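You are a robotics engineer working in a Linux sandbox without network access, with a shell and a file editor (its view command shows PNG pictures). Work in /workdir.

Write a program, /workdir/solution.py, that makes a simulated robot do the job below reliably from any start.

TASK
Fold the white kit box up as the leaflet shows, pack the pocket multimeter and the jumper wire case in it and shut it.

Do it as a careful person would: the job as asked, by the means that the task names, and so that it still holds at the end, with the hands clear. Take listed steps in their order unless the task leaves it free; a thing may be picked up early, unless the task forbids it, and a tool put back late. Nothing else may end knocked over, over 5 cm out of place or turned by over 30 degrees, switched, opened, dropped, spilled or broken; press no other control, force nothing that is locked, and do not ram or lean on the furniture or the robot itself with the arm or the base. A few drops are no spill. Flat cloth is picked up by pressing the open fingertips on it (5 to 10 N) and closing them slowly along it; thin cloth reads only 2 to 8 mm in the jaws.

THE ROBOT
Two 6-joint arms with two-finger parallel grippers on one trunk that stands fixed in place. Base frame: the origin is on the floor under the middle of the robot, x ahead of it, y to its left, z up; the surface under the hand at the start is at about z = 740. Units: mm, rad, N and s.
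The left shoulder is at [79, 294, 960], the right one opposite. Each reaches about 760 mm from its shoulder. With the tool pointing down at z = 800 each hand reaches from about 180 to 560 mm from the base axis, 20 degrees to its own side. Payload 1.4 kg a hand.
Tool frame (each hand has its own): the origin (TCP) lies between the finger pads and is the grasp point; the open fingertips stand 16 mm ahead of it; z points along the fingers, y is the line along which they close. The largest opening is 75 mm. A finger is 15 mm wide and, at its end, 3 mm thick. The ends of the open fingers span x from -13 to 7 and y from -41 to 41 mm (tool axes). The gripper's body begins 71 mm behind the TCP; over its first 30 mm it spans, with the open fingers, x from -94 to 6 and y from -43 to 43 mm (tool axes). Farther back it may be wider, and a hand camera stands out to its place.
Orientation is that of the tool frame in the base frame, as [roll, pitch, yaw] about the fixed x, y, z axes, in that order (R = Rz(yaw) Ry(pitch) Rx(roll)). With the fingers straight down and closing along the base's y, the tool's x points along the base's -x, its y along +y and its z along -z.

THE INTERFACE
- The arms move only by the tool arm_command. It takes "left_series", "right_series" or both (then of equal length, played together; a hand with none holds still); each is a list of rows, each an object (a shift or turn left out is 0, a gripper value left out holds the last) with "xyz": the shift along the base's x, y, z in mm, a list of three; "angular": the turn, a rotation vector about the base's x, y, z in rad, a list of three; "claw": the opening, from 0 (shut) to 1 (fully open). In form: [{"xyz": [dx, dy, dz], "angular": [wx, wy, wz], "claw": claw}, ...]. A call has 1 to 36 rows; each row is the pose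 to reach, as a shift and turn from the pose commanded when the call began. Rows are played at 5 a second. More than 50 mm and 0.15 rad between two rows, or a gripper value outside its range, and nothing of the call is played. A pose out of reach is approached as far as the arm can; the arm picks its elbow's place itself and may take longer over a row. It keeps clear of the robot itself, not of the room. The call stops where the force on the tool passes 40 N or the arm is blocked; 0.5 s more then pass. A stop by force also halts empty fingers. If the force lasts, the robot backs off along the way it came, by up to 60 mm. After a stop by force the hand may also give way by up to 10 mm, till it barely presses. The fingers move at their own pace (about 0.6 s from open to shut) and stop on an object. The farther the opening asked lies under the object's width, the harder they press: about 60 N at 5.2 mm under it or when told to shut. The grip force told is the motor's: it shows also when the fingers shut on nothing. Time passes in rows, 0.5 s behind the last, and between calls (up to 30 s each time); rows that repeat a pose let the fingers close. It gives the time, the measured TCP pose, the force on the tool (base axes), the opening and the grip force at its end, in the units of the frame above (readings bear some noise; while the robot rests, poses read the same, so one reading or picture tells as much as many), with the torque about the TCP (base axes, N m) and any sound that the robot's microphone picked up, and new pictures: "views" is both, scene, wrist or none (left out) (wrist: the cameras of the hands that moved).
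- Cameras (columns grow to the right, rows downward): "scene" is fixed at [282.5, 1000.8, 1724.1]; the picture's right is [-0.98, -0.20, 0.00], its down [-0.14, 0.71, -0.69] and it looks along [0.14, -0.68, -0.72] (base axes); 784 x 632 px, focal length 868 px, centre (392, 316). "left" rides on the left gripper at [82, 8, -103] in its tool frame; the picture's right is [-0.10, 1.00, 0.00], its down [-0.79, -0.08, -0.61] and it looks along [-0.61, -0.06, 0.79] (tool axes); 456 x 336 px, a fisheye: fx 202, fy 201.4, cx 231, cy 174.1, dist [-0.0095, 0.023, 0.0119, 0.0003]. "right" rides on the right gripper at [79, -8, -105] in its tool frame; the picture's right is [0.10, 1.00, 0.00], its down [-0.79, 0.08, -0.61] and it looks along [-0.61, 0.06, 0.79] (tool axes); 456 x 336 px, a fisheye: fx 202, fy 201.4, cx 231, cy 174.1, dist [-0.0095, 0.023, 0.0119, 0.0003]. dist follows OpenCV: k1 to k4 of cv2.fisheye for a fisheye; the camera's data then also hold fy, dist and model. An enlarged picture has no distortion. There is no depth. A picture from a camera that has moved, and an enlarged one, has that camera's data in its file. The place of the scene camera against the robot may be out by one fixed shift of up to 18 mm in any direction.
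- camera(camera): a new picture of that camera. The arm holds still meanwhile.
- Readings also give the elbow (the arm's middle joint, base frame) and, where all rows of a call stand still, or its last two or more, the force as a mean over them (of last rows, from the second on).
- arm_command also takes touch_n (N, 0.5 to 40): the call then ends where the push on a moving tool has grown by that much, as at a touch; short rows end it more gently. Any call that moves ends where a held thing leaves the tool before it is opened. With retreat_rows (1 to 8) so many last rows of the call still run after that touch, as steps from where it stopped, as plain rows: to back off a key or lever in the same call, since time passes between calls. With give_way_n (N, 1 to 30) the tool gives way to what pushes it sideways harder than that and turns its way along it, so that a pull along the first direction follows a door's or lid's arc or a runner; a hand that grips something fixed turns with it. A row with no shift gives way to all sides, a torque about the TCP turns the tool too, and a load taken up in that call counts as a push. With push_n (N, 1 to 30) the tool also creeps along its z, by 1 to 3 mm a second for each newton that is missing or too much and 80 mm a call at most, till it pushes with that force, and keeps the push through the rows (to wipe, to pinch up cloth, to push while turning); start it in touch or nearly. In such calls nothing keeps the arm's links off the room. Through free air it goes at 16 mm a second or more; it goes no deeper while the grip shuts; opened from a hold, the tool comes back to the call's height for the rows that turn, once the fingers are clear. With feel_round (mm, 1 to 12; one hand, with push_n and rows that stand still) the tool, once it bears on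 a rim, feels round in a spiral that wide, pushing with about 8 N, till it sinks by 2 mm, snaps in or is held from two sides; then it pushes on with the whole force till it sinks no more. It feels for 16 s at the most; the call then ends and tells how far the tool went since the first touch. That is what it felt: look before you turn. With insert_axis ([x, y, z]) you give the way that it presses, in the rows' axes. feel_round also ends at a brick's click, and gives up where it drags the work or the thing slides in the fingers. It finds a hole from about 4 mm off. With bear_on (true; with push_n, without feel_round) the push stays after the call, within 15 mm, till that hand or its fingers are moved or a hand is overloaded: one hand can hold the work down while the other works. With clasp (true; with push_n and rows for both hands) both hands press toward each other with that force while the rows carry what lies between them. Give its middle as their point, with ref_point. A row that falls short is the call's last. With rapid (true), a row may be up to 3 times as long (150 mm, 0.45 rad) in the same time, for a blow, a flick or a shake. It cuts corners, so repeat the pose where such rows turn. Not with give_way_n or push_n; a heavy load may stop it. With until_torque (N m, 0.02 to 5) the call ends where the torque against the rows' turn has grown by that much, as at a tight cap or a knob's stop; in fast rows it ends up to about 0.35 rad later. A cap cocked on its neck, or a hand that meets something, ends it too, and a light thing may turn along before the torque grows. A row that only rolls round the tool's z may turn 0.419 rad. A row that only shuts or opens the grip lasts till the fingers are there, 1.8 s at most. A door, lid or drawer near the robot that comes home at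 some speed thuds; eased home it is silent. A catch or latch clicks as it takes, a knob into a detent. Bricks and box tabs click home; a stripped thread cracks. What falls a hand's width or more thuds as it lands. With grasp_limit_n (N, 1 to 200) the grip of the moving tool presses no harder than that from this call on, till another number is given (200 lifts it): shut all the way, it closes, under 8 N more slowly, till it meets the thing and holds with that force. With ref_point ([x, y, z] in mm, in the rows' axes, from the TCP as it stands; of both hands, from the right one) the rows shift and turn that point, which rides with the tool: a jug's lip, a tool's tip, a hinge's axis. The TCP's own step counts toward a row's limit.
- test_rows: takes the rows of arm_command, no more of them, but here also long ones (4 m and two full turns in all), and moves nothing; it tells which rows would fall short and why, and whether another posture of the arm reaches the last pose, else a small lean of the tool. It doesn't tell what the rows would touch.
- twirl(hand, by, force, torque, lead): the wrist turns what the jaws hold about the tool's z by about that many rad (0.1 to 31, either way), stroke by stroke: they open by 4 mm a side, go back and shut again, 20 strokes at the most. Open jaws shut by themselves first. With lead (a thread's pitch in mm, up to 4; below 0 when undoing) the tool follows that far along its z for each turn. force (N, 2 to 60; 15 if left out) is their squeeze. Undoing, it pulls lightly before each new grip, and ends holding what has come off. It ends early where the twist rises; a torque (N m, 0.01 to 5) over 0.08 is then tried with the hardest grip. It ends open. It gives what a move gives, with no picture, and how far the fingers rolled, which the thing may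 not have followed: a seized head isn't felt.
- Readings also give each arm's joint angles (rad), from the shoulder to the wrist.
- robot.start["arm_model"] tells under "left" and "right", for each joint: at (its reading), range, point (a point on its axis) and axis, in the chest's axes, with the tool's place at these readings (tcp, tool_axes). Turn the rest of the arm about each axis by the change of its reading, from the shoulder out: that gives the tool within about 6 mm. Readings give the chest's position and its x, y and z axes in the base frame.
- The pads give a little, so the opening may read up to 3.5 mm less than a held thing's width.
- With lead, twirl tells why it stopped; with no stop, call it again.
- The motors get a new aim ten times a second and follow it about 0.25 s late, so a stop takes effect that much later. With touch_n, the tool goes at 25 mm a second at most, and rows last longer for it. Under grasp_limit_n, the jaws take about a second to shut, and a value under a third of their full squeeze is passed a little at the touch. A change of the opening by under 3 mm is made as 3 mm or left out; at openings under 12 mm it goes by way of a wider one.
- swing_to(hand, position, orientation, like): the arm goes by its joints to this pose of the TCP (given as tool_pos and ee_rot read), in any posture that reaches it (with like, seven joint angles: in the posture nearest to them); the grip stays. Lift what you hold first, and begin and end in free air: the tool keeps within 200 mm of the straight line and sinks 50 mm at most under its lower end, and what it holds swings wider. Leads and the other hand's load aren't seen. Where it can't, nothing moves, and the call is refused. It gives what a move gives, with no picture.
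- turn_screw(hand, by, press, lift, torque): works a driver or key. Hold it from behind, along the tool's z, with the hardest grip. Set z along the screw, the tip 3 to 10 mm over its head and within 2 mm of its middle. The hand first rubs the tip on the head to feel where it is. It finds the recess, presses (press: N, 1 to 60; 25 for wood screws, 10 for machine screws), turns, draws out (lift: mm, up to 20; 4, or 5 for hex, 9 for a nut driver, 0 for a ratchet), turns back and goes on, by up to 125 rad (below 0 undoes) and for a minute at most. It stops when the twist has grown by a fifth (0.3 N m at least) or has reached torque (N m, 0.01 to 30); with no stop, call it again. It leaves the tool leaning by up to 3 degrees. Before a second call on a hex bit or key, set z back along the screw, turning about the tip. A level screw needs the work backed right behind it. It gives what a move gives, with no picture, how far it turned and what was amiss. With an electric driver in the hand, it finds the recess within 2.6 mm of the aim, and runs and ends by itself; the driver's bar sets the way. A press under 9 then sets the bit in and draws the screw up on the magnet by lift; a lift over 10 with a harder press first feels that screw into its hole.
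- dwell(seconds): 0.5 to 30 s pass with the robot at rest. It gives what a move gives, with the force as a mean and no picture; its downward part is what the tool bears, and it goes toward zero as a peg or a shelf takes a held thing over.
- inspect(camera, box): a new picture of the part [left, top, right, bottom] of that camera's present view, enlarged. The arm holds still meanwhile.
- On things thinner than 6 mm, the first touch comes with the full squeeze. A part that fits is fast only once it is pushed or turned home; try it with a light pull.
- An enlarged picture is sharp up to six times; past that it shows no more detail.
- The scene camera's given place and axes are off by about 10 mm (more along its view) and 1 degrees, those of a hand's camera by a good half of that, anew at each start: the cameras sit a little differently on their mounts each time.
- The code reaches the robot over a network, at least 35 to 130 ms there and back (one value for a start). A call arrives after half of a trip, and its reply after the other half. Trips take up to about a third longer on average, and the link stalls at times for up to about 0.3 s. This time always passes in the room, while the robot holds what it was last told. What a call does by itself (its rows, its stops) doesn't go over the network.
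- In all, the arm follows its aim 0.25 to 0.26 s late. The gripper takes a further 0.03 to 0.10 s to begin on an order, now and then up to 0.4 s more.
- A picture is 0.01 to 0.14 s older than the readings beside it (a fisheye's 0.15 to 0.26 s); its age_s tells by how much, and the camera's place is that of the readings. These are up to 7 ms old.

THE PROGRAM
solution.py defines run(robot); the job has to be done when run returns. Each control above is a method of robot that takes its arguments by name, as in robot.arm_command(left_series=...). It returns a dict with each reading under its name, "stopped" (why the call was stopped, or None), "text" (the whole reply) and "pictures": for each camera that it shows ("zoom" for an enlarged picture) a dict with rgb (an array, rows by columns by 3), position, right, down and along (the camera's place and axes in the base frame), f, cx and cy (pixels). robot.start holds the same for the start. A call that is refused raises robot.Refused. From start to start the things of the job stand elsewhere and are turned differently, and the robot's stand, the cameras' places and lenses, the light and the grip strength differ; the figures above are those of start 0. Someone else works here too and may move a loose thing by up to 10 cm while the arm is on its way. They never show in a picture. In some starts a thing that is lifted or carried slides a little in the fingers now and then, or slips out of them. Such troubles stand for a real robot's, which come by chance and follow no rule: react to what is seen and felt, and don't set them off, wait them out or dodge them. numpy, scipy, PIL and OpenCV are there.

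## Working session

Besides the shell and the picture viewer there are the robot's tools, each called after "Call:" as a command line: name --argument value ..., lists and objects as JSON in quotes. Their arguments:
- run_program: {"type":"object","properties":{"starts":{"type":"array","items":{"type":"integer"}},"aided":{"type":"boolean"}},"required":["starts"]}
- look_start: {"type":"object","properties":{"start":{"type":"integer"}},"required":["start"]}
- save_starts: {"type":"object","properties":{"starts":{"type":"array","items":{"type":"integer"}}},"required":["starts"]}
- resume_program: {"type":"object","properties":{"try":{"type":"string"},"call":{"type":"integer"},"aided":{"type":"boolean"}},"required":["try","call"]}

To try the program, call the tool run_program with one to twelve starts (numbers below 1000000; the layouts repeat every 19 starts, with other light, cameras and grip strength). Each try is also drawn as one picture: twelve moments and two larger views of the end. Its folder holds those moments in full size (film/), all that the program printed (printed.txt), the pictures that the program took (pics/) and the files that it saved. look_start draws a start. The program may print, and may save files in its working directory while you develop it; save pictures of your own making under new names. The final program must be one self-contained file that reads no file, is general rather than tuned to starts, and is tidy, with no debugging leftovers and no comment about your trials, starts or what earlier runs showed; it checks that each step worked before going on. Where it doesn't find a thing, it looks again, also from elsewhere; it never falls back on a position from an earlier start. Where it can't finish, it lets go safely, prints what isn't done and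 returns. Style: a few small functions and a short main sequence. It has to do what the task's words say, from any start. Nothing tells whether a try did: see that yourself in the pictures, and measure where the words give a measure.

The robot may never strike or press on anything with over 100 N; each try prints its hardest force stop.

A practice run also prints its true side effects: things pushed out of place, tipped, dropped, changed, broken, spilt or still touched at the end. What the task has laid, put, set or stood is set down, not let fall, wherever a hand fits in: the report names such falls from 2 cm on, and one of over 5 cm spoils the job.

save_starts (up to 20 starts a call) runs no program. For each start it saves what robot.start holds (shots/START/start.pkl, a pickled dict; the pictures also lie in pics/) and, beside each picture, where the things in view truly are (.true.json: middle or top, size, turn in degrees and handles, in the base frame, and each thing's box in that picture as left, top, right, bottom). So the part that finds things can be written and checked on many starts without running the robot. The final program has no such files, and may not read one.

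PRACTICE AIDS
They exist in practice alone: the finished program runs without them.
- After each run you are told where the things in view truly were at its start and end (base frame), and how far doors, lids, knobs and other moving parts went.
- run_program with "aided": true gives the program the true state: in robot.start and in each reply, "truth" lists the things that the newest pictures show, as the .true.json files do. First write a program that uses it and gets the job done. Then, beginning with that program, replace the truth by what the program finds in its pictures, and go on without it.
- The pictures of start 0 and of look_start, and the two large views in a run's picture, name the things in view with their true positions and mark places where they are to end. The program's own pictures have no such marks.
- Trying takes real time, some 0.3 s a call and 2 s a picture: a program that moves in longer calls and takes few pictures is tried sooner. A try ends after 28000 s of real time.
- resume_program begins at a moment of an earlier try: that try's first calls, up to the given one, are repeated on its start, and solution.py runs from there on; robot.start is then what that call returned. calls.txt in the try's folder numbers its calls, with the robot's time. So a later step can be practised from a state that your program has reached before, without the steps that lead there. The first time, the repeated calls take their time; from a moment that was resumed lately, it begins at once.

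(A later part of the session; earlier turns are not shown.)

Call:
resume_program --try "058_start15" --call 372 --aided true

```text
start 15: the program ran to its end; ended at 1227 s after 235 calls; force stops 0; side effects: kit box is still touched; picture: runs/064_start15/film.png
truly, at the start (base frame, mm): white kit box middle [408.0, 105.0, 741.0], turned 5.0 degrees; pocket multimeter middle [339.0, -268.0, 751.0], turned -165.0 degrees; white kit box inside top [408.0, 107.0, 743.0], turned 5.0 degrees; jumper wire case middle [467.0, -211.0, 749.0], turned 131.0 degrees; white kit box inner wall middle [421.0, -53.0, 741.0], turned to 0.0 degrees (shut 90.0, open 0.0); white kit box wall top middle [419.0, -26.0, 741.0], turned to -0.0 degrees (shut 90.0, open 0.0); white kit box left front ear middle [297.0, -12.0, 741.0], turned to -0.0 degrees (shut 90.0, open 0.0); white kit box lid flap middle [383.0, 405.0, 741.0], turned to 0.0 degrees (shut 90.0, open 0.0); white kit box front wall middle [417.0, 0.0, 741.0], turned to -0.0 degrees (shut 90.0, open 0.0); white kit box left lid wing middle [281.0, 304.0, 741.0], turned to 0.0 degrees (shut 90.0, open 0.0); white kit box lid middle [391.0, 310.0, 741.0], turned to 0.0 degrees (shut 90.0, open 0.0); white kit box right front ear middle [537.0, 8.0, 741.0], turned to -0.0 degrees (shut 90.0, open 0.0); white kit box left back ear middle [280.0, 200.0, 741.0], turned to 0.0 degrees (shut 90.0, open 0.0); white kit box left side middle [288.0, 95.0, 741.0], turned to 0.0 degrees (shut 90.0, open 0.0); white kit box right lid wing middle [501.0, 322.0, 741.0], turned to 0.0 degrees (shut 90.0, open 0.0); white kit box back wall middle [399.0, 210.0, 741.0], turned to -0.0 degrees (shut 90.0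, open 0.0)
truly, at the end (base frame, mm): white kit box middle [401.0, 61.0, 741.0], turned 0.0 degrees; pocket multimeter middle [339.0, -268.0, 751.0], turned -165.0 degrees; white kit box inside top [401.0, 63.0, 743.0], turned 0.0 degrees; jumper wire case middle [467.0, -211.0, 749.0], turned 131.0 degrees; white kit box left back ear middle [330.0, 140.0, 766.0], turned to 87.6 degrees (shut 90.0, open 0.0); white kit box left side middle [304.0, 60.0, 765.0], turned to 88.6 degrees (shut 90.0, open 0.0); white kit box lid flap middle [399.0, 362.0, 743.0], turned to 4.4 degrees (shut 90.0, open 0.0); white kit box back wall middle [400.0, 166.0, 741.0], turned to 0.1 degrees (shut 90.0, open 0.0); white kit box lid middle [400.0, 266.0, 742.0], turned to -0.1 degrees (shut 90.0, open 0.0); white kit box left lid wing middle [301.0, 269.0, 758.0], turned to 67.3 degrees (shut 90.0, open 0.0); white kit box inner wall middle [401.0, -14.0, 767.0], turned to 101.4 degrees (shut 90.0, open 0.0); white kit box right back ear middle [471.0, 141.0, 766.0], turned to 86.1 degrees (shut 90.0, open 0.0); white kit box front wall middle [401.0, -21.0, 765.0], turned to 89.5 degrees (shut 90.0, open 0.0); white kit box wall top middle [401.0, -18.0, 789.0], turned to 77.5 degrees (shut 90.0, open 0.0); white kit box right lid wing middle [491.0, 270.0, 760.0], turned to 93.2 degrees (shut 90.0, open 0.0); white kit box right side middle [498.0, 61.0, 765.0], turned to 88.6 degrees (shut 90.0, open 0.0)
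truly, parts that move: white kit box inner wall turns from 90 (shut) to 0 (open) degrees: 0 at the start, 0 to 101.4 on the way, 101.4 at the end; white kit box wall top turns from 90 (shut) to 0 (open) degrees: -0 at the start, -0 to 78.3 on the way, 77.5 at the end; white kit box left front ear turns from 90 (shut) to 0 (open) degrees: -0 at the start, -0 to -0 on the way, -0 at the end; white kit box lid flap turns from 90 (shut) to 0 (open) degrees: 0 at the start, 0 to 10.2 on the way, 4.4 at the end; white kit box front wall turns from 90 (shut) to 0 (open) degrees: -0 at the start, -0 to 89.5 on the way, 89.5 at the end; white kit box left lid wing turns from 90 (shut) to 0 (open) degrees: 0 at the start, 0 to 123.5 on the way, 67.3 at the end; white kit box lid turns from 90 (shut) to 0 (open) degrees: 0 at the start, -4.6 to 0.1 on the way, -0.1 at the end; white kit box right front ear turns from 90 (shut) to 0 (open) degrees: -0 at the start, -0 to -0 on the way, -0 at the end
8 -0.7 -0.3] w71.8 F[ 1 1 25]
advance 0.8 71.8
[1135.5] pressed 90.8 401,61,0.1 rlw=93 llw=67 lfp=1| l [-11.8 324.4 -3.8][-11.8 250.2 -1.9] e[-5.6 -0.9 -6.4][-2.3 -1.1 -0. ] w74.2 F[ 0 0 24]
[1141.7] closed 401,61,0.1 rlw=93 llw=67 lfp=1| l [-11.9 323.2 -3.6][-12. 250.4 -1.6] e[-5.8 -1.4 -6.1][-2.4 -1.2 -0.1] w72.8 F[ 0 0 22]
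advance 1.2 72.8
[1146.6] pressed 92.3 401,61,0.1 rlw=93 llw=67 lfp=1| l [-13. 323.5 -2.2][-13.4 249.4 -1.7] e[-7. -1.7 -6.4][-2.7 -1. -0.3] w74.1 F[ 0 1 22]
[1152.8] closed 401,61,0.1 rlw=93 llw=67 lfp=1| l [-13.5 322.1 -3. ][-13.4 249.3 -1.7] e[-7.2 -2.2 -6.8][-3.4 -1. 0.1] w72.8 F[-1 3 23]
advance 1.3 72.8
[1157.7] pressed 93.3 401,61,0.1 rlw=93 llw=67 lfp=1| l [-12.2 323.1 -1.2][-12.4 249.2 -1.8] e[-6. -1.9 -6.6][-2.9 -0.9 -0.1] w73.9 F[ 0 2 22]
[1163.8] closed 401,61,0.1 rlw=93 llw=67 lfp=1| l [-12.3 321.9 -1.4][-12.5 249.3 -1.8] e[-6.1 -2.4 -6.7][-3. -0.9 -0.1] w72.6 F[ 3 2 22]
advance 1.2 72.6
[1169.2] rocked False 401,61,0.1 rlw=93 llw=67 lfp=1| l [-14.2 284.6 -1.3][-14.2 262.5 -1.5] e[ -7.8 -10.2 -6.9][-3.6 -0.3 -0. ] w22.1 F[ 2 -3 21]
[1172.0] --> 400,61,0.1 rlw=93 llw=67
plan raise the lid flap left 0 0 -1 27.9 right lid wing
[1177.4] pressed 87 400,61,0.1 rlw=93 llw=67| l [-14.1 324.8 -4.5][-14.1 251.5 -1.3] e[-7.6 -0.8 -4. ][ 0.5 0.3 -0. ] w73.3 F[-2 -4 25]
[1183.6] closed 400,61,0.1 rlw=93 llw=67| l [-13.9 323.9 -4.3][-13.9 261.3 -1.9] e[-7.3 3.6 -4.3][ 0.7 0.2 -0. ] w62.6 F[ 0 -2 24]
advance 0.9 62.6
[1188.5] pressed 89.0 400,61,0.1 rlw=93 llw=67| l [-11.9 326.4 -3.9][-12. 253.1 -1.6] e[-5.6 1.1 -5.1][-0.8 -0.7 -0. ] w73.4 F[-1 -1 23]
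[1194.6] closed 400,61,0.1 rlw=93 llw=67| l [-11.8 325.6 -3.9][-12. 253.9 -1.7] e[-5.6 1.1 -5.1][-0.8 -0.8 -0.1] w71.7 F[ 1 0 22]
advance 0.8 71.7
[1199.5] pressed 90.8 400,61,0.1 rlw=93 llw=67| l [-11.8 324.3 -3.8][-11.8 250.1 -1.9] e[-5.6 -1. -6.4][-2.3 -0.9 -0. ] w74.2 F[-3 2 25]
[1205.7] closed 400,61,0.1 rlw=93 llw=67| l [-11.9 323.3 -3.9][-12.1 250.7 -1.8] e[-5.7 -1.2 -6.4][-2.4 -0.6 -0.1] w72.6 F[-1 0 24]
advance 1.0 72.6
[1210.6] pressed 92.3 400,61,0.1 rlw=93 llw=67| l [-13.2 324.1 -2.2][-13.5 250. -1.9] e[-7. -1.1 -6.6][-2.6 -0.4 -0.2] w74.1 F[-2 2 24]
[1216.8] closed 400,61,0.1 rlw=93 llw=67| l [-13.6 322.1 -3.1][-13.8 249.9 -1.7] e[-7.4 -1.9 -6.9][-3.4 -0.6 -0.1] w72.2 F[ 0 2 23]
advance 2.0 72.2
[1224.4] rocked False 400,61,0.1 rlw=93 llw=67| l [-13.9 276.2 7. ][-13.7 251.1 -1. ] e[ -7.5 -14.6 -11.5][-5.7 -0.8 0.2] w26.4 F[-1 -2 22]
[1227.1] --> 401,61,0.2 rlw=93 llw=67 lfp=4
```

```bash
cd /workdir && cut -c1-190 runs/064_start15/printed.txt | sed 's/ 40[01],6[0-9],-\?0\.[0-9]//' | head -84
```

```text
[771.8] start 358,93,0.3 
plan move the box left -35 0 -1 28.9 joints
[793.2] carried 402,63,-0.2 
plan raise the right lid wing left 65 0 -1 38.9 strain
[799.5] pressed 87 402,63,-0.2 | l [137.2 221.4 -5.4][ 63.7 220.9 -1.9] e[ 1.4 -2. -4.7][-0.4 -0.2 0.5] w73.6 F[-5 0 21]
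[806.2] closed 402,63,-0.2 | l [134.3 221.4 -4.9][ 67.8 221. -2.1] e[ 2. -1.9 -4.6][-0.4 -0.6 0.3] w66.6 F[ 0 -1 20]
advance 2.9 66.6
[813.2] rocked False 402,63,-0.2 | l [ 92. 222.1 5.4][ 66.6 222. -1.7] e[-10.9 -1. -10.3][-0.6 2.5 0.1] w26.4 F[-2 -1 20]
[816.4] --> 403,63,-0.4 rlw=3
plan raise the right lid wing left 65 0 -1 38.7 strain
[822.2] pressed 87 403,63,-0.4 rlw=3| l [136.4 221.8 -5.2][ 62.6 221.7 -1.7] e[ 0.5 -1.3 -4.4][-0.3 -0.3 0.1] w73.9 F[-2 0 21]
[828.4] closed 403,63,-0.4 rlw=3| l [133.5 222.4 -5.1][ 66.7 222.2 -2.2] e[ 1. -0.8 -4.6][-0.3 -0.6 0.1] w66.9 F[ 1 -1 21]
advance 2.9 66.9
[836.6] rocked False 403,63,-0.4 rlw=3| l [ 68.2 222.4 -1.6][ 68.2 222.4 -1.6] e[-21.5 -0.8 -13.6][-0.3 4.4 0.5] w0.0 F[-2 0 19]
[839.7] --> 404,63,-0.6 rlw=5
plan raise the right lid wing left 65 0 -1 38.6 strain
[845.4] pressed 87 404,63,-0.6 rlw=5| l [136.3 222.5 -5.4][ 62.4 222.1 -1.8] e[ 0.4 -0.9 -4.6][-0. -0.2 0.3] w73.9 F[-4 0 21]
[851.9] closed 404,63,-0.6 rlw=5| l [130. 222. -5.3][ 72.2 221.7 -2.6] e[ 2.1 -1.3 -4.9][-0.1 -0.3 0.3] w57.9 F[-1 1 20]
advance 6.3 57.9
STOP stopped in row 6 (left hand): the arm was blocked (hand on something outside); the commanded pose is now the measured one []
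[859.6] rocked False 404,63,-0.6 rlw=5| l [123. 224.6 18.1][ 87.7 224.3 3.8] e[0. 0. 0.][0. 0. 0.] w38.1 F[2 0 0]
[862.0] --> rlw=14
plan bend the right lid wing left 65 0 -1 47.1 joints
plan hold the box z[-0.0, 0.71, -0.71] x[-1.0, -0.0, -0.0] 43.9 base
[885.4] gripped rlw=75| l [101.1 219.6 28.2][ 97.5 219.6 28.6] e[ 4. -2.9 -1.9][-1.2 -0.4 -0.1] w3.7 F[ 4 -1 1]
[890.7] down rlw=123| l [ 76.7 218.4 25. ][ 64.9 218.4 17.3] e[ 4.9 -4.2 3.2][-0.9 -0.9 -0.7] w14.1 F[2 0 4]
[892.9] down rlw=150| l [ 66.7 220. 14. ][ 47.5 220.2 6.5] e[-2. -2.5 -3.8][-0.8 0.8 -0.7] w20.6 F[1 0 3]
[894.1] down rlw=165| l [ 62.6 219.7 6.3][ 42.9 219.9 0.3] e[-2.7 -2.9 -6.9][-0.8 1.2 -0.6] w20.6 F[2 0 5]
[901.8] peak rlw=166| l [ 62.5 219.7 6.2][ 42.9 219.9 0.3] e[-2.7 -2.9 -6.9][-0.8 1.3 -0.6] w20.5 F[ 2 -1 5]
[911.6] ==> rlw=93
plan raise the left lid wing left -65 0 -1 30.0 strain
[922.3] pressed 87 rlw=93| l [-149.3 210.4 -4.9][-75.6 209.7 -0.3] e[-13.6 -0.4 -3.7][ 0.7 -0.6 -0.5] w73.8 F[ 4 1 29]
[928.5] closed rlw=93| l [-148.3 209.7 -5. ][-96.3 209.3 -3.5] e[-22.9 -0.9 -5.3][ 0.7 1.4 -0.4] w52.0 F[ 0 2 30]
advance 1.1 52.0
[933.9] pressed 89.0 rlw=93| l [-147.8 209.9 -3.2][-74.5 209.4 -0.9] e[-12.3 -0.8 -4.4][ 0.9 -0.8 -0.4] w73.3 F[ 5 1 24]
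[940.1] closed rlw=93| l [-146.2 209.3 -3.1][-80.3 208.7 -1.5] e[-14.3 -1.5 -4.7][ 0.9 -0.5 -0.5] w65.9 F[ 1 2 25]
advance 1.6 65.9
[949.0] rocked False rlw=93| l [-76.2 208.1 -1.1][-76.2 208.1 -1.1] e[ 9.7 -2.3 -17.6][ 0.7 -6.4 0.4] w0.0 F[ 1 0 18]
[951.7] --> rlw=93 llw=3
plan raise the left lid wing left -65 0 -1 30.0 strain
[958.1] pressed 87 rlw=93 llw=3| l [-149. 210.2 -4.6][-75.5 209.7 -0.2] e[-13.4 -0.5 -3.5][ 0.7 -0.4 -0.4] w73.6 F[ 3 3 29]
[964.2] closed rlw=93 llw=3| l [-148.5 210. -5.1][-93.9 209.5 -3.7] e[-21.8 -0.7 -5.4][ 0.8 1.5 -0.5] w54.6 F[ 0 2 31]
advance 0.6 54.6
[969.5] pressed 89.0 rlw=93 llw=3| l [-147.5 209.5 -3.1][-73.7 209.7 -0.8] e[-11.8 -0.9 -4.3][ 1.1 -0.8 0.2] w73.9 F[ 3 2 25]
[975.7] closed rlw=93 llw=3| l [-147.2 209.2 -3.1][-80.4 209.3 -1.4] e[-14.9 -1.3 -4.6][ 1.2 -0.5 0. ] w66.9 F[ 0 4 26]
advance 0.3 66.9
[981.0] pressed 90.8 rlw=93 llw=3| l [-144.1 209.4 -2.3][-70.7 208.8 -1. ] e[-8.8 -1.3 -5.2][ 0.6 -1.8 -0.5] w73.4 F[-2 1 23]
[987.2] closed rlw=93 llw=3| l [-139.9 209.1 -2.6][-70.9 208.6 -0.8] e[-7. -1.5 -5.3][ 0.6 -2.2 -0.4] w69.0 F[-2 1 23]
advance 4.2 69.0
[1001.3] rocked True rlw=93 llw=3| l [-117.7 207.7 25.5][-68.3 207.6 -0.9] e[-6.5 -2.6 -5.4][-0. -2.7 -0.1] w56.0 F[ 0 1 23]
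[1004.1] --> rlw=93 llw=26
plan bend the left lid wing left -65 0 -1 42.6 joints
[1015.5] gripped rlw=93 llw=80| l [-96.3 208.8 25. ][-93.7 208.8 25.4] e[-3. -2. 0.4][ 0.1 -2.7 0.4] w2.6 F[-1 1 7]
[1020.5] down rlw=93 llw=114| l [-89.8 209.7 15.9][-77.4 209.6 8.2] e[-15.2 -1.2 -2.1][ 0.3 -0.1 -0.4] w14.6 F[-4 -1 4]
[1022.7] down rlw=93 llw=107| l [-90.7 209.6 9.2][-71.2 209.5 1.4] e[-18.3 -1.3 -5.9][ 0.8 -0. -0.6] w21.0 F[-2 0 4]
[1023.8] down rlw=93 llw=105| l [-90.5 209.8 7.7][-70.9 209.6 0.9] e[-20.9 -1.2 -4. ][ 1. 1. -0.6] w20.8 F[-1 -1 7]
[1031.4] peak rlw=93 llw=105| l [-91.3 209.8 7.7][-71.6 209.7 0.9] e[-20.9 -1.3 -4. ][ 1. 1. -0.5] w20.8 F[-2 0 7]
[1040.6] ==> rlw=93 llw=68
plan raise the lid flap left 0 0 -1 27.8 right lid wing
[1048.3] pressed 87 rlw=93 llw=68| l [-12.7 324.4 -4.1][-12.6 251.4 0.3] e[-6.3 -0.9 -2.8][-0.2 -0.5 0.1] w73.1 F[ 1 -3 22]
[1054.5] closed rlw=93 llw=68| l [-12.6 323.6 -3.9][-12.7 262.4 -1.4] e[-6.3 3.9 -3.6][ 0.9 -0.4 -0.1] w61.3 F[ 1 -2 23]
advance 0.8 61.3
[1059.4] pressed 89.0 rlw=93 llw=68| l [-12.6 325.7 -3.9][-12.8 251.8 -1.6] e[-6.4 0. -5. ][-0.6 -0.8 -0.1] w73.9 F[-1 -2 24]
[1065.6] closed rlw=93 llw=68| l [-12.7 324.7 -4. ][-12.8 252.7 -1.6] e[-6.5 0. -5. ][-0.7 -0.8 -0.1] w72.0 F[-1 -1 23]
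advance 1.0 72.0
[1070.5] pressed 90.8 rlw=93 llw=68| l [-12.3 325.3 -3.9][-12.5 251.5 -1.9] e[-6.2 0.1 -6.2][-2.2 -1.2 -0.1] w73.9 F[ 0 0 23]
[1076.7] closed rlw=93 llw=68| l [-12.4 324. -3.8][-12.6 251.8 -1.8] e[-6.3 -0.4 -6.1][-2.2 -1. -0.1] w72.3 F[ 1 0 23]
advance 1.3 72.3
[1081.6] pressed 92.3 rlw=93 llw=68| l [-12.3 323.6 -3.3][-12.2 249.8 -2. ] e[-6.1 -1.3 -7. ][-3.2 -1.2 0.1] w73.8 F[-1 2 23]
[1087.8] closed rlw=93 llw=68| l [-12.4 322.2 -3.5][-12.4 249.9 -1.8] e[-6.2 -1.9 -7. ][-3.4 -1.2 0.1] w72.3 F[ 0 2 23]
advance 1.4 72.3
[1092.9] pressed 93.3 rlw=93 llw=68| l [-12.2 323.8 -1.9][-12.4 250.2 -1.8] e[-6.1 -1. -6.8][-3.2 -1.1 -0.2] w73.6 F[ 1 3 23]
[1099.1] closed rlw=93 llw=68| l [-12.6 322. -2.2][-12.6 250.5 -1.8] e[-6.3 -1.7 -7. ][-3.4 -0.9 -0. ] w71.5 F[ 0 2 22]
advance 1.8 71.5
[1105.1] rocked False rlw=93 llw=68| l [-12.8 278.2 3.2][-12.5 252.2 -1. ] e[ -6.4 -15.5 -9.7][-5.8 -1.1 0.4] w26.4 F[ 2 -5 21]
[1107.9] --> rlw=93 llw=67 lfp=1
plan raise the lid flap left 0 0 -1 27.9 right lid wing
[1113.3] pressed 87 rlw=93 llw=67 lfp=1| l [-11.9 325. -4. ][-12.1 252.1 -0. ] e[-5.8 -0.2 -3.1][-0.1 -0.8 -0.1] w73.0 F[ 1 -4 23]
[1119.5] closed rlw=93 llw=67 lfp=1| l [-12.2 323.9 -4.1][-12.4 259.4 -1.7] e[-6. 2.6 -3.9][ 0.8 -0.8 -0.2] w64.6 F[ 2 -2 23]
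advance 1.1 64.6
[1124.4] pressed 89.0 rlw=93 llw=67 lfp=1| l [-12.4 325.9 -3.9][-12.8 252.6 -1.6] e[-6.3 0.6 -5.1][-0.8 -0.7 -0.3] w73.4 F[ 2 -1 24]
[1130.6] closed rlw=93 llw=67 lfp=1| l [-12.5 325.1 -3.9][-12.9 253.4 -1.6] e[-6.4 0.6 -5.1][-0.8 -0.7 -0.3] w71.8 F[ 1 1 25]
advance 0.8 71.8
[1135.5] pressed 90.8 rlw=93 llw=67 lfp=1| l [-11.8 324.4 -3.8][-11.8 250.2 -1.9] e[-5.6 -0.9 -6.4][-2.3 -1.1 -0. ] w74.2 F[ 0 0 24]
```

```bash
cd /workdir; ls; ls src dev; wc -l src/* dev/*.py; cat solution.py
```

```text
all_scene.png
dev
fk.py
geo.py
last.sh
m.png
m2.png
mont.py
pics
rect.png
rect.py
rectall.py
runs
shots
solution.py
src
start0
dev:
__pycache__
aid.py
body.py
cal.py
ck_ears.pkl
ck_flaps.pkl
ck_front.pkl
ck_held.pkl
ck_latched.pkl
ck_lid.pkl
ck_parked.pkl
ck_propped.pkl
ck_rolled.pkl
ck_sides.pkl
ck_squeezed.pkl
ck_upright.pkl
collfit.py
collfit2.py
d5.pkl
fake.py
fit0.py
kin.py
lib.py
model.py
old_clamp.py
old_lever.py
old_lever2.py
old_nip.py
old_nip2.py
refine.py
s_back.py
s_flaps.py
scan.py
spheres.pkl
stiff.py
t.py
x15.py

src:
a_geometry.py
b_motion.py
d_folding.py
  248 src/a_geometry.py
  219 src/b_motion.py
  432 src/d_folding.py
   63 dev/aid.py
   53 dev/body.py
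   41 dev/cal.py
   43 dev/collfit.py
   22 dev/collfit2.py
   17 dev/fake.py
   63 dev/fit0.py
   61 dev/kin.py
   60 dev/lib.py
   49 dev/model.py
   44 dev/old_clamp.py
  152 dev/old_lever.py
  102 dev/old_lever2.py
  113 dev/old_nip.py
  145 dev/old_nip2.py
   41 dev/refine.py
   15 dev/s_back.py
   14 dev/s_flaps.py
   21 dev/scan.py
    9 dev/stiff.py
   19 dev/t.py
   21 dev/x15.py
 2067 total
exec(open('/workdir/dev/aid.py').read())
HIDE+='rs ls lfe rfe fw wt iw rbe lbe'.split()
def run(robot):
    rig=start15(robot,'ears'); sim(rig,rs=89,ls=89,rfe=90,rbe=88,lfe=90,lbe=88,fw=90,iw=90,wt=90)
    if robot.__class__.__name__=='Fake': rig.box=Box(on_table(359,93,0),rig.box.angles)
    let_go(rig,'right'); rig.park('right')
    carry(rig,'right side',on_table(400,60,0),['left']); 
    if robot.__class__.__name__!='Fake': see(rig,'carried')
    for e,k,al,peak in (('right lid wing','rlw',(50,65,80),158),('left lid wing','llw',(-50,-65,-80),158),('lid flap','lfp',(-30,0,30),170)):
        for _ in range(3):
            if rig.box.angles[e]<12: nip(rig,e,38.2,al,['left']); see(rig,'-->','left'); sim(rig,**{k:16})
        if rig.box.angles[e]<12: return
        bend(rig,e,38.2,al,['left'],peak=peak,force=6); see(rig,'==>','left'); sim(rig,**{k:94})
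    save(rig,'flaps')
```

```bash
cd /workdir; cat src/a_geometry.py src/b_motion.py
```

```text
import itertools
import re
from typing import NamedTuple

import cv2
import numpy as np
from scipy.ndimage import map_coordinates
from scipy.optimize import least_squares
from scipy.spatial.distance import cdist
from scipy.spatial.transform import Rotation

X, Y, Z = np.eye(3)
TABLE = 740.0
HANDS = ('left', 'right')


class Failed(Exception):
    """A step did not work."""


# ---------------------------------------------------------------- poses

def unit(v):
    return np.asarray(v, float) / np.linalg.norm(v)


def cross(a, b):
    return np.array([a[1] * b[2] - a[2] * b[1], a[2] * b[0] - a[0] * b[2], a[0] * b[1] - a[1] * b[0]])


def rotation(vector):
    return cv2.Rodrigues(np.asarray(vector, float))[0]


def rotvec(matrix):
    return Rotation.from_matrix(matrix).as_rotvec()


def pose(axes=np.eye(3), place=(0, 0, 0)):
    T = np.eye(4)
    T[:3, :3], T[:3, 3] = axes, place
    return T


def inverse(T):
    return pose(T[:3, :3].T, -T[:3, :3].T @ T[:3, 3])


def apply(T, points):
    return np.asarray(points, float) @ T[:3, :3].T + T[:3, 3]


def shift(*offset):
    return pose(place=offset)


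def turn(axis, degrees, about=(0, 0, 0)):
    R = rotation(np.radians(degrees) * np.asarray(axis, float))
    return pose(R, about - R @ about)


def on_table(x, y, yaw):
    return shift(x, y, TABLE) @ turn(Z, yaw)


def heading(T):
    return np.degrees(np.arctan2(T[1, 0], T[0, 0]))


def blend(A, B, share):
    turned = rotation(rotvec(B[:3, :3] @ A[:3, :3].T) * share)
    return pose(turned @ A[:3, :3], A[:3, 3] + (B[:3, 3] - A[:3, 3]) * share)


def ray(degrees):
    return np.array([np.cos(np.radians(degrees)), np.sin(np.radians(degrees)), 0])


# ---------------------------------------------------------------- the arms

SIDE = {'left': 1, 'right': -1}
UPPER_ARM, FOREARM, FOREARM_BEND, WRIST_LINK, HAND_LENGTH, HAND_OFFSET = 264.0, 252.2, 0.2402, 74.1, 166.0, 44.5
JOINT_RANGE = np.array([[-2.58, 3.01], [-1.53, 2.05], [0.45, 3.05], [-1.535, 1.535], [0.04, 3.10], [-2.05, 2.05]])
JOINT_STIFFNESS = np.array([70, 70, 70, 10, 10, 10]) * 1e3  # N mm per rad
TIP = np.array([-1.5, 0, 16])  # between the fingertips, in the tool frame
WIDEST = 75.0
FIRM = 55  # a limit on the squeeze that lets the gripper use its whole strength, in N


def shoulder(hand):
    return np.array([60, 300 * SIDE[hand], 960.0])


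def joints_for(hand, T):
    """Joint angles for a tool pose. The elbow is stretched, and so out of its range, where the pose is too far."""
    x, z = T[:3, 0], T[:3, 2]
    wrist = T[:3, 3] - HAND_LENGTH * z - HAND_OFFSET * x - shoulder(hand)
    outward = unit(wrist * (1, 1, 0))
    across = cross(Z, outward)
    link = unit(z - (z @ across) * across)
    fore = wrist - WRIST_LINK * link
    reach, height = fore @ outward - 20, fore[2]
    cosine = (reach ** 2 + height ** 2 - UPPER_ARM ** 2 - FOREARM ** 2) / (2 * UPPER_ARM * FOREARM)
    elbow = np.arccos(np.clip(cosine, -1, 1))
    lift = np.arctan2(reach, height) - np.arctan2(FOREARM * np.sin(elbow), UPPER_ARM + FOREARM * np.cos(elbow))
    pitch = np.arctan2(link @ outward, link[2]) % (2 * np.pi)
    x0 = cross(across, link)
    return np.array([-SIDE[hand] * np.arctan2(outward[1], outward[0]), lift, elbow + FOREARM_BEND,
                     pitch - lift - elbow - FOREARM_BEND, np.pi / 2 + SIDE[hand] * np.arcsin(z @ across),
                     -SIDE[hand] * np.arctan2(x @ cross(z, x0), x @ x0)])


def chain(hand, q):
    """The tool pose at these joint angles, with the joints' axes and a point on each."""
    side = SIDE[hand]
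    outward = np.array([np.cos(q[0]), -side * np.sin(q[0]), 0])
    across = cross(Z, outward)
    upper, fore, link = (outward * np.sin(a) + Z * np.cos(a) for a in (q[1], q[1] + q[2] - FOREARM_BEND, q[1:4].sum()))
    points = shoulder(hand) + np.cumsum(
        [0 * Z, 20 * outward, UPPER_ARM * upper, FOREARM * fore, WRIST_LINK * link, 0 * Z], 0)
    z = link * np.sin(q[4]) - side * across * np.cos(q[4])
    x0 = cross(across, link)
    x = x0 * np.cos(q[5]) - side * cross(z, x0) * np.sin(q[5])
    T = pose(np.array([x, cross(z, x), z]).T, points[5] + HAND_LENGTH * z + HAND_OFFSET * x)
    return T, np.array([-side * Z, across, across, across, -side * x0, -side * z]), points


FINGER_BALLS = np.array([(x, radius, z, radius) for z, radius, xs in (
    (14.4, 1.6, (-7, -1.5, 4)), (6, 2.6, (-11, -4, 3)), (-3, 3.6, (-16, -7, 2.5)), (-14, 4.8, (-23, -11, 1)),
    (-27, 6.2, (-32, -16, 0)), (-42, 8, (-50, -25, -2)), (-58, 11, (-85, -65, -45, -25, -4))) for x in xs])
HAND_BALLS = np.array([(x, y, -80, 10) for x in (-85, -58, -31, -4) for y in (-34, 0, 34)]
                      + [(-44.5, 0, z, 31) for z in (-112, -140, -170)] + [(-82, 0, -100, 15), (92, 0, -115, 20)]
                      + [(x, 0, -115, 10) for x in (0, 25, 50)])
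FINGERTIP_BALLS = 24  # so many of the first balls are the part of the fingers that works on things
GRIPPER_BALLS = 2 * len(FINGER_BALLS) + len(HAND_BALLS)


def arm_fingers(width):
    finger = FINGER_BALLS + (0, width / 2, 0, 0)
    return np.hstack([finger, finger * (1, -1, 1, 1)]).reshape(-1, 4)


def arm_balls(hand, q, width):
    """The arm as balls (x, y, z, radius), from the fingertips to the shoulder."""
    T, axes, points = chain(hand, q)
    balls = np.vstack([arm_fingers(width), HAND_BALLS])
    balls[:, :3] = apply(T, balls[:, :3])
    motor = SIDE[hand] * axes[4]
    links = [(*points[4] + 42 * motor, 33), (*points[4] + 65 * motor, 33),
             (*(points[3] + points[4]) / 2 + 38 * motor, 30), (*points[3], 40), (*points[2], 50)]
    links += [(*points[3] + (points[2] - points[3]) * s, 36) for s in (0.16, 0.32, 0.48, 0.64, 0.8)]
    links += [(*points[2] + (points[1] - points[2]) * s, 38) for s in (0.2, 0.4, 0.6)]
    return np.vstack([balls, links])


class Block(NamedTuple):
    name: str
    frame: np.ndarray
    low: tuple
    high: tuple

    def gaps(self, balls):
        local = (balls[:, :3] - self.frame[:3, 3]) @ self.frame[:3, :3]
        beyond = np.maximum(self.low - local, local - self.high)
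        return np.linalg.norm(np.maximum(beyond, 0), axis=1) + np.minimum(beyond.max(1), 0) - balls[:, 3]


STAND = (Block('beam', pose(), (-110, -430, 790), (140, 430, 880)), Block('pole', pose(), (-90, -40, 0), (-10, 40, 1800)))
TABLE_TOP = Block('table', pose(), (0, -2000, 0), (2000, 2000, TABLE))


# ---------------------------------------------------------------- the box
# Its frame lies under the middle of the base: y points to the lid, x to the right side.

CARD = 3.0


def mirrored(outline):
    return [(-x, y) for x, y in outline[::-1]]


def symmetric(half):
    return half + mirrored(half)


class Panel(NamedTuple):
    parent: str
    axis: tuple
    pivot: tuple
    outline: list


SIDE_WALL = [(96.6, -78.2), (143.5, -78.2), (143.5, 78.2), (96.6, 78.2)]
FRONT_EAR = [(98.8, -78.2), (98.8, -137.1), (131.0, -137.1), (141.4, -116.5), (141.4, -78.2)]
BACK_EAR = [(99.5, 78.2), (141.5, 78.2), (141.5, 112.7), (131.2, 132.4), (99.5, 132.4)]
WING = [(91.8, 134.8), (98.3, 136), (106.7, 141.2), (113.6, 149), (122.4, 163.3), (129.9, 178.5), (129.9, 259.9),
        (91.8, 275.3)]
SLOT = [(34.7, -76.8), (70.9, -76.8), (70.9, -72.5), (34.7, -72.5)]
PANELS = {
    'base': Panel(None, None, None, symmetric([(96.6, -81.6), (96.6, 81.6)])),
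    'right side': Panel('base', -Y, (96.6, 0), SIDE_WALL),
    'left side': Panel('base', Y, (-96.6, 0), mirrored(SIDE_WALL)),
    'right front ear': Panel('right side', -X, (96.6, -78.2), FRONT_EAR),
    'left front ear': Panel('left side', -X, (-96.6, -78.2), mirrored(FRONT_EAR)),
    'right back ear': Panel('right side', X, (96.6, 78.2), BACK_EAR),
    'left back ear': Panel('left side', X, (-96.6, 78.2), mirrored(BACK_EAR)),
    'front wall': Panel('base', -X, (0, -81.6), symmetric([(97, -128.5), (97, -81.6)])),
    'wall top': Panel('front wall', -X, (0, -128.5), symmetric([(93, -135.3), (93, -128.5)])),
    'inner wall': Panel('wall top', -X, (0, -135.3), symmetric(
        [(35.5, -179), (37, -182), (69, -182), (70.5, -179), (89.7, -179), (92.8, -135.3)])),
    'back wall': Panel('base', X, (0, 81.6), symmetric([(96.4, 81.6), (96.4, 128.7)])),
    'lid': Panel('back wall', X, (0, 128.7), symmetric([(92.5, 128.7), (92.5, 281.7)])),
    'right lid wing': Panel('lid', -Y, (91.8, 281.7), WING),
    'left lid wing': Panel('lid', Y, (-91.8, 281.7), mirrored(WING)),
    'lid flap': Panel('lid', X, (0, 281.7), symmetric([(86.5, 281.7), (75, 320)])),
}


class Box:
    """Where the box lies and how far each crease is folded, in degrees."""

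    def __init__(self, frame, angles=None):
        self.frame = frame
        self.angles = {**dict.fromkeys(list(PANELS)[1:], 0.0), **(angles or {})}
        self.frames = {'base': frame}
        for name, angle in self.angles.items():
            panel = PANELS[name]
            self.frames[name] = self.frames[panel.parent] @ turn(panel.axis, angle, np.r_[panel.pivot, CARD / 2])

    def folded(self, angles):
        return Box(self.frame, {**self.angles, **angles})

    def crease(self, name):
        """A crease's frame: x runs out along the unfolded panel, y is the way it folds, z is its axis."""
        panel = PANELS[name]
        return self.frames[panel.parent] @ pose(np.array([cross(Z, panel.axis), Z, panel.axis]).T,
                                                (*panel.pivot, CARD / 2))

    def blocks(self, moving=()):
        """The panels as obstacles, but for the moving ones and what hangs on them."""
        left_out, blocks = set(moving), []
        for name, panel in PANELS.items():
            if name in left_out or panel.parent in left_out:
                left_out.add(name)
            else:
                blocks.append(Block(name, self.frames[name], (*np.min(panel.outline, 0), 0),
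                                    (*np.max(panel.outline, 0), CARD)))
        return blocks


# ---------------------------------------------------------------- moving

class Step(NamedTuple):
    """Where a hand is truly to be, how wide open, and with what force it is to push there."""
    pose: np.ndarray
    width: float
    force: np.ndarray = np.zeros(3)
    at: np.ndarray = TIP

    def moved(self, offset):
        return self._replace(pose=shift(*offset) @ self.pose)

    def lifted(self, height):
        return Step(shift(0, 0, height) @ self.pose, self.width, at=self.at)

    def back(self, distance):
        return Step(self.pose @ shift(0, 0, -distance), self.width)

    def toward(self, other, share):
        return Step(blend(self.pose, other.pose, share),
                    *(a + (b - a) * share for a, b in zip(self[1:], other[1:])))


def other(hand):
    return HANDS[hand == 'left']


def parked(hand):
    return Step(chain(hand, np.array([-0.6, 0.0, 1.55, 1.3, np.pi / 2, 0]))[0], WIDEST)


def stride(A, B, pace):
    """How many rows it takes from one pose to the next at so many mm a row."""
    angle = np.linalg.norm(rotvec(B[:3, :3] @ A[:3, :3].T))
    return max(np.linalg.norm(B[:3, 3] - A[:3, 3]), 310 * angle) / pace


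def apart(bulk, other_bulk):
    """The room between two arms, the lesser of that in their true and in their commanded postures."""
    pairs = zip(*(b[:, :, FINGERTIP_BALLS:].reshape(2, -1, 4) for b in (bulk, other_bulk)))
    return min((cdist(a[:, :3], b[:, :3]) - a[:, 3:] - b[:, 3]).min() for a, b in pairs) - 8


class Arm:
    def __init__(self, hand, reply):
        self.hand = hand
        self.offsets = np.zeros(6)  # true joint angles less those read
        self.read(reply)
        self.command = self.reading
        self.step = Step(self.reading, WIDEST)

    def read(self, reply):
        turned = Rotation.from_euler('xyz', reply[self.hand + '_ee_rot']).as_matrix()
        self.reading = pose(turned, reply[self.hand + '_tool_pos'])
        self.width = reply[self.hand + '_gripper_width']

    @property
    def pose(self):
        return chain(self.hand, joints_for(self.hand, self.reading) + self.offsets)[0]

    def aim(self, step):
        """The joint angles to command so that the soft arm rests at the step's pose under the step's force."""
        q = joints_for(self.hand, step.pose)
        T, axes, points = chain(self.hand, q)
        torques = np.cross(axes, apply(T, step.at) - points) @ step.force
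        return q - self.offsets + torques / JOINT_STIFFNESS

    def command_for(self, step):
        return chain(self.hand, self.aim(step))[0]

    def postures(self, steps):
        """The joint angles at the steps: as they truly will be, and as they are commanded."""
        return np.array([[joints_for(self.hand, step.pose) for step in steps], [self.aim(step) for step in steps]])

    def bulk(self, steps, postures=None, width=None):
        return np.array([[arm_balls(self.hand, q, width or step.width) for q, step in zip(angles, steps)]
                         for angles in (self.postures(steps) if postures is None else postures)])


class Rig:
    """The robot's two arms and what they must keep clear of."""

    def __init__(self, robot):
        self.robot = robot
        self.arms = {hand: Arm(hand, robot.start) for hand in HANDS}
        self.box = None
        self.things = {}

    def note(self, reply):
        for arm in self.arms.values():
            arm.read(reply)
        self.reply = reply
        for l in reply['text'].split('\n'):
            if not re.match('left|right|chest|time|stop', l): debug('TEXT', l[:150])
        return reply

    def wait(self, seconds):
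        self.note(self.robot.dwell(seconds=seconds))

    def play(self, hand, steps, pace=10, rest=0, squeeze=None):
        """Lead a hand through the steps at so many mm a row. Returns what a stop has left of them."""
        arm, rows = self.arms[hand], []
        last, command = arm.step, arm.command
        for step in steps:
            count = int(max(stride(last.pose, step.pose, pace), stride(command, arm.command_for(step), pace))) + 1
            for i in range(count):
                between = last.toward(step, (i + 1) / count)
                aim = arm.command_for(between)
                parts = int(stride(command, aim, 45)) + 1
                rows += [(blend(command, aim, (k + 1) / parts), between) for k in range(parts)]
                command = aim
            last = step
        rows += rows[-1:] * rest
        options = {'grasp_limit_n': squeeze} if squeeze else {}
        for first in range(0, len(rows), 36):
            part = rows[first:first + 36]
            series = [{'xyz': (T[:3, 3] - arm.command[:3, 3]).tolist(),
                       'angular': rotvec(T[:3, :3] @ arm.command[:3, :3].T).tolist(),
                       'claw': float(np.clip(step.width / WIDEST, 0, 1))} for T, step in part]
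            reply = self.note(self.robot.arm_command(**{hand + '_series': series}, **options))
            arm.command, arm.step = part[-1]
            if reply['stopped'] or 'out of reach' in reply['text']:
                debug('STOP', (reply['stopped'] or '')[:200], [l for l in reply['text'].split('\n') if 'reach' in l])
                row = re.search(r'row (\d+)', reply['stopped'] or '')
                left = [step for _, step in rows[first + (min(int(row[1]), len(part)) - 1 if row else 0):]]
                arm.command, arm.step = arm.reading, Step(arm.pose, left[0].width)
                return left
        return []

    def move(self, hand, steps, **options):
        """As play, but it takes the way up again after a jolt."""
        for _ in range(3):
            steps = self.play(hand, steps, **options)
            if not steps:
                return
        raise Failed(f'the {hand} hand is held up')

    def grip(self, hand, width, squeeze=FIRM):
        self.move(hand, [self.arms[hand].step._replace(width=width)], rest=2, squeeze=squeeze)
        return self.arms[hand].width

    def clearance(self, hand, steps, box=None, moving=(), working=True, mate=None, but=()):
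        """The least room, in mm, that the arm has at these steps from its joints' ends and from all around."""
        arm, rest = self.arms[hand], self.arms[other(hand)]
        postures = arm.postures(steps)
        angles = postures.reshape(-1, 6)
        room = {'joints': 150 * np.minimum(angles - JOINT_RANGE[:, 0], JOINT_RANGE[:, 1] - angles).min()}
        room['strain'] = 400 * (0.26 - np.abs(postures[1] + arm.offsets - postures[0]).max())
        if min(room.values()) > -10:
            both = arm.bulk(steps, postures)
            room['arm'] = apart(both, rest.bulk([rest.step]) if mate is None else mate)
            wide = arm.bulk(steps, postures, WIDEST).reshape(-1, 4)
            room['stand'] = min(block.gaps(wide).min() - 20 for block in STAND)
            bulk = both[0, :, FINGERTIP_BALLS if working else 0:].reshape(-1, 4)
            for block in [TABLE_TOP] + (box or self.box).blocks(moving):
                room[block.name] = 2 * block.gaps(bulk).min()
            for name, block in self.things.items():
                if name not in but:
                    room[name] = block.gaps(both[0].reshape(-1, 4)).min() - 8
        self.tightest = min(room, key=room.get)
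        return room[self.tightest]

    def alone(self, hand, steps, **options):
        """The clearance with the other arm parked."""
        return self.clearance(hand, steps, mate=self.arms[other(hand)].bulk([parked(other(hand))]), **options)

    def travel(self, hand, goal, but=()):
        """Bring a hand to a step through free air, by the lowest way that has room enough."""
        start = self.arms[hand].step._replace(force=np.zeros(3))
        ends = min(self.clearance(hand, [start, goal], working=False, but=but), 16)
        home = joints_for(hand, parked(hand).pose)
        ways = []
        for lift, homeward in itertools.product((0, 50, 100, 150), (0, 0.3, 0.6, 1)):
            a, b = (joints_for(hand, step.moved(lift * Z).pose) for step in (start, goal))
            middle = (a + b) / 2 * (1 - homeward) + home * homeward
            arc = [a + (middle - a) * s for s in np.arange(6) / 6] + [middle + (b - middle) * s for s in np.arange(7) / 6]
            way = [Step(chain(hand, q)[0], goal.width) for q in arc]
            way = [start.moved(lift / 2 * Z)] + way + [goal.moved(lift / 2 * Z), goal]
            ways.append((lift + 200 * homeward, way))
        best = None
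        for _, way in sorted(ways, key=lambda w: w[0]):
            room = self.clearance(hand, way, working=False, but=but)
            if best is None or room > best[0]:
                best = room, way, self.tightest
            if room > ends - 2:
                break
        if best[0] < 5: debug('travel', hand, best[0], best[2])
        self.move(hand, thinned([start] + best[1], 40), pace=42)

    def park(self, hand):
        if stride(self.arms[hand].step.pose, parked(hand).pose, 10) > 1:
            self.travel(hand, parked(hand))


def thinned(steps, pace):
    """The steps after the first, without those that lie less than a row apart."""
    kept = steps[:1]
    for step, following in zip(steps[1:], steps[2:]):
        if stride(kept[-1].pose, following.pose, pace) > 1:
            kept.append(step)
    return kept[1:] + steps[-1:]


def best_of(what, options, room_of):
    """The option that leaves the most room, less what it costs. Options are pairs of cost and choice."""
    best = (-np.inf, None, None)
    for cost, option in sorted(options, key=lambda pair: pair[0]):
        if 20 - cost <= best[0]:
            break
        room = room_of(option)
        merit = np.interp(room, (-100, -2, 0, 6, 20), (-2000, -1000, -30, 6, 20)) - cost
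        if merit > best[0]:
            best = merit, room, option
    debug('plan', what, describe(best[2]), room_of(best[2]), RIG[0].tightest)
    if best[1] < -2:
        raise Failed(f'no room to {what}')
    return best[2]
```

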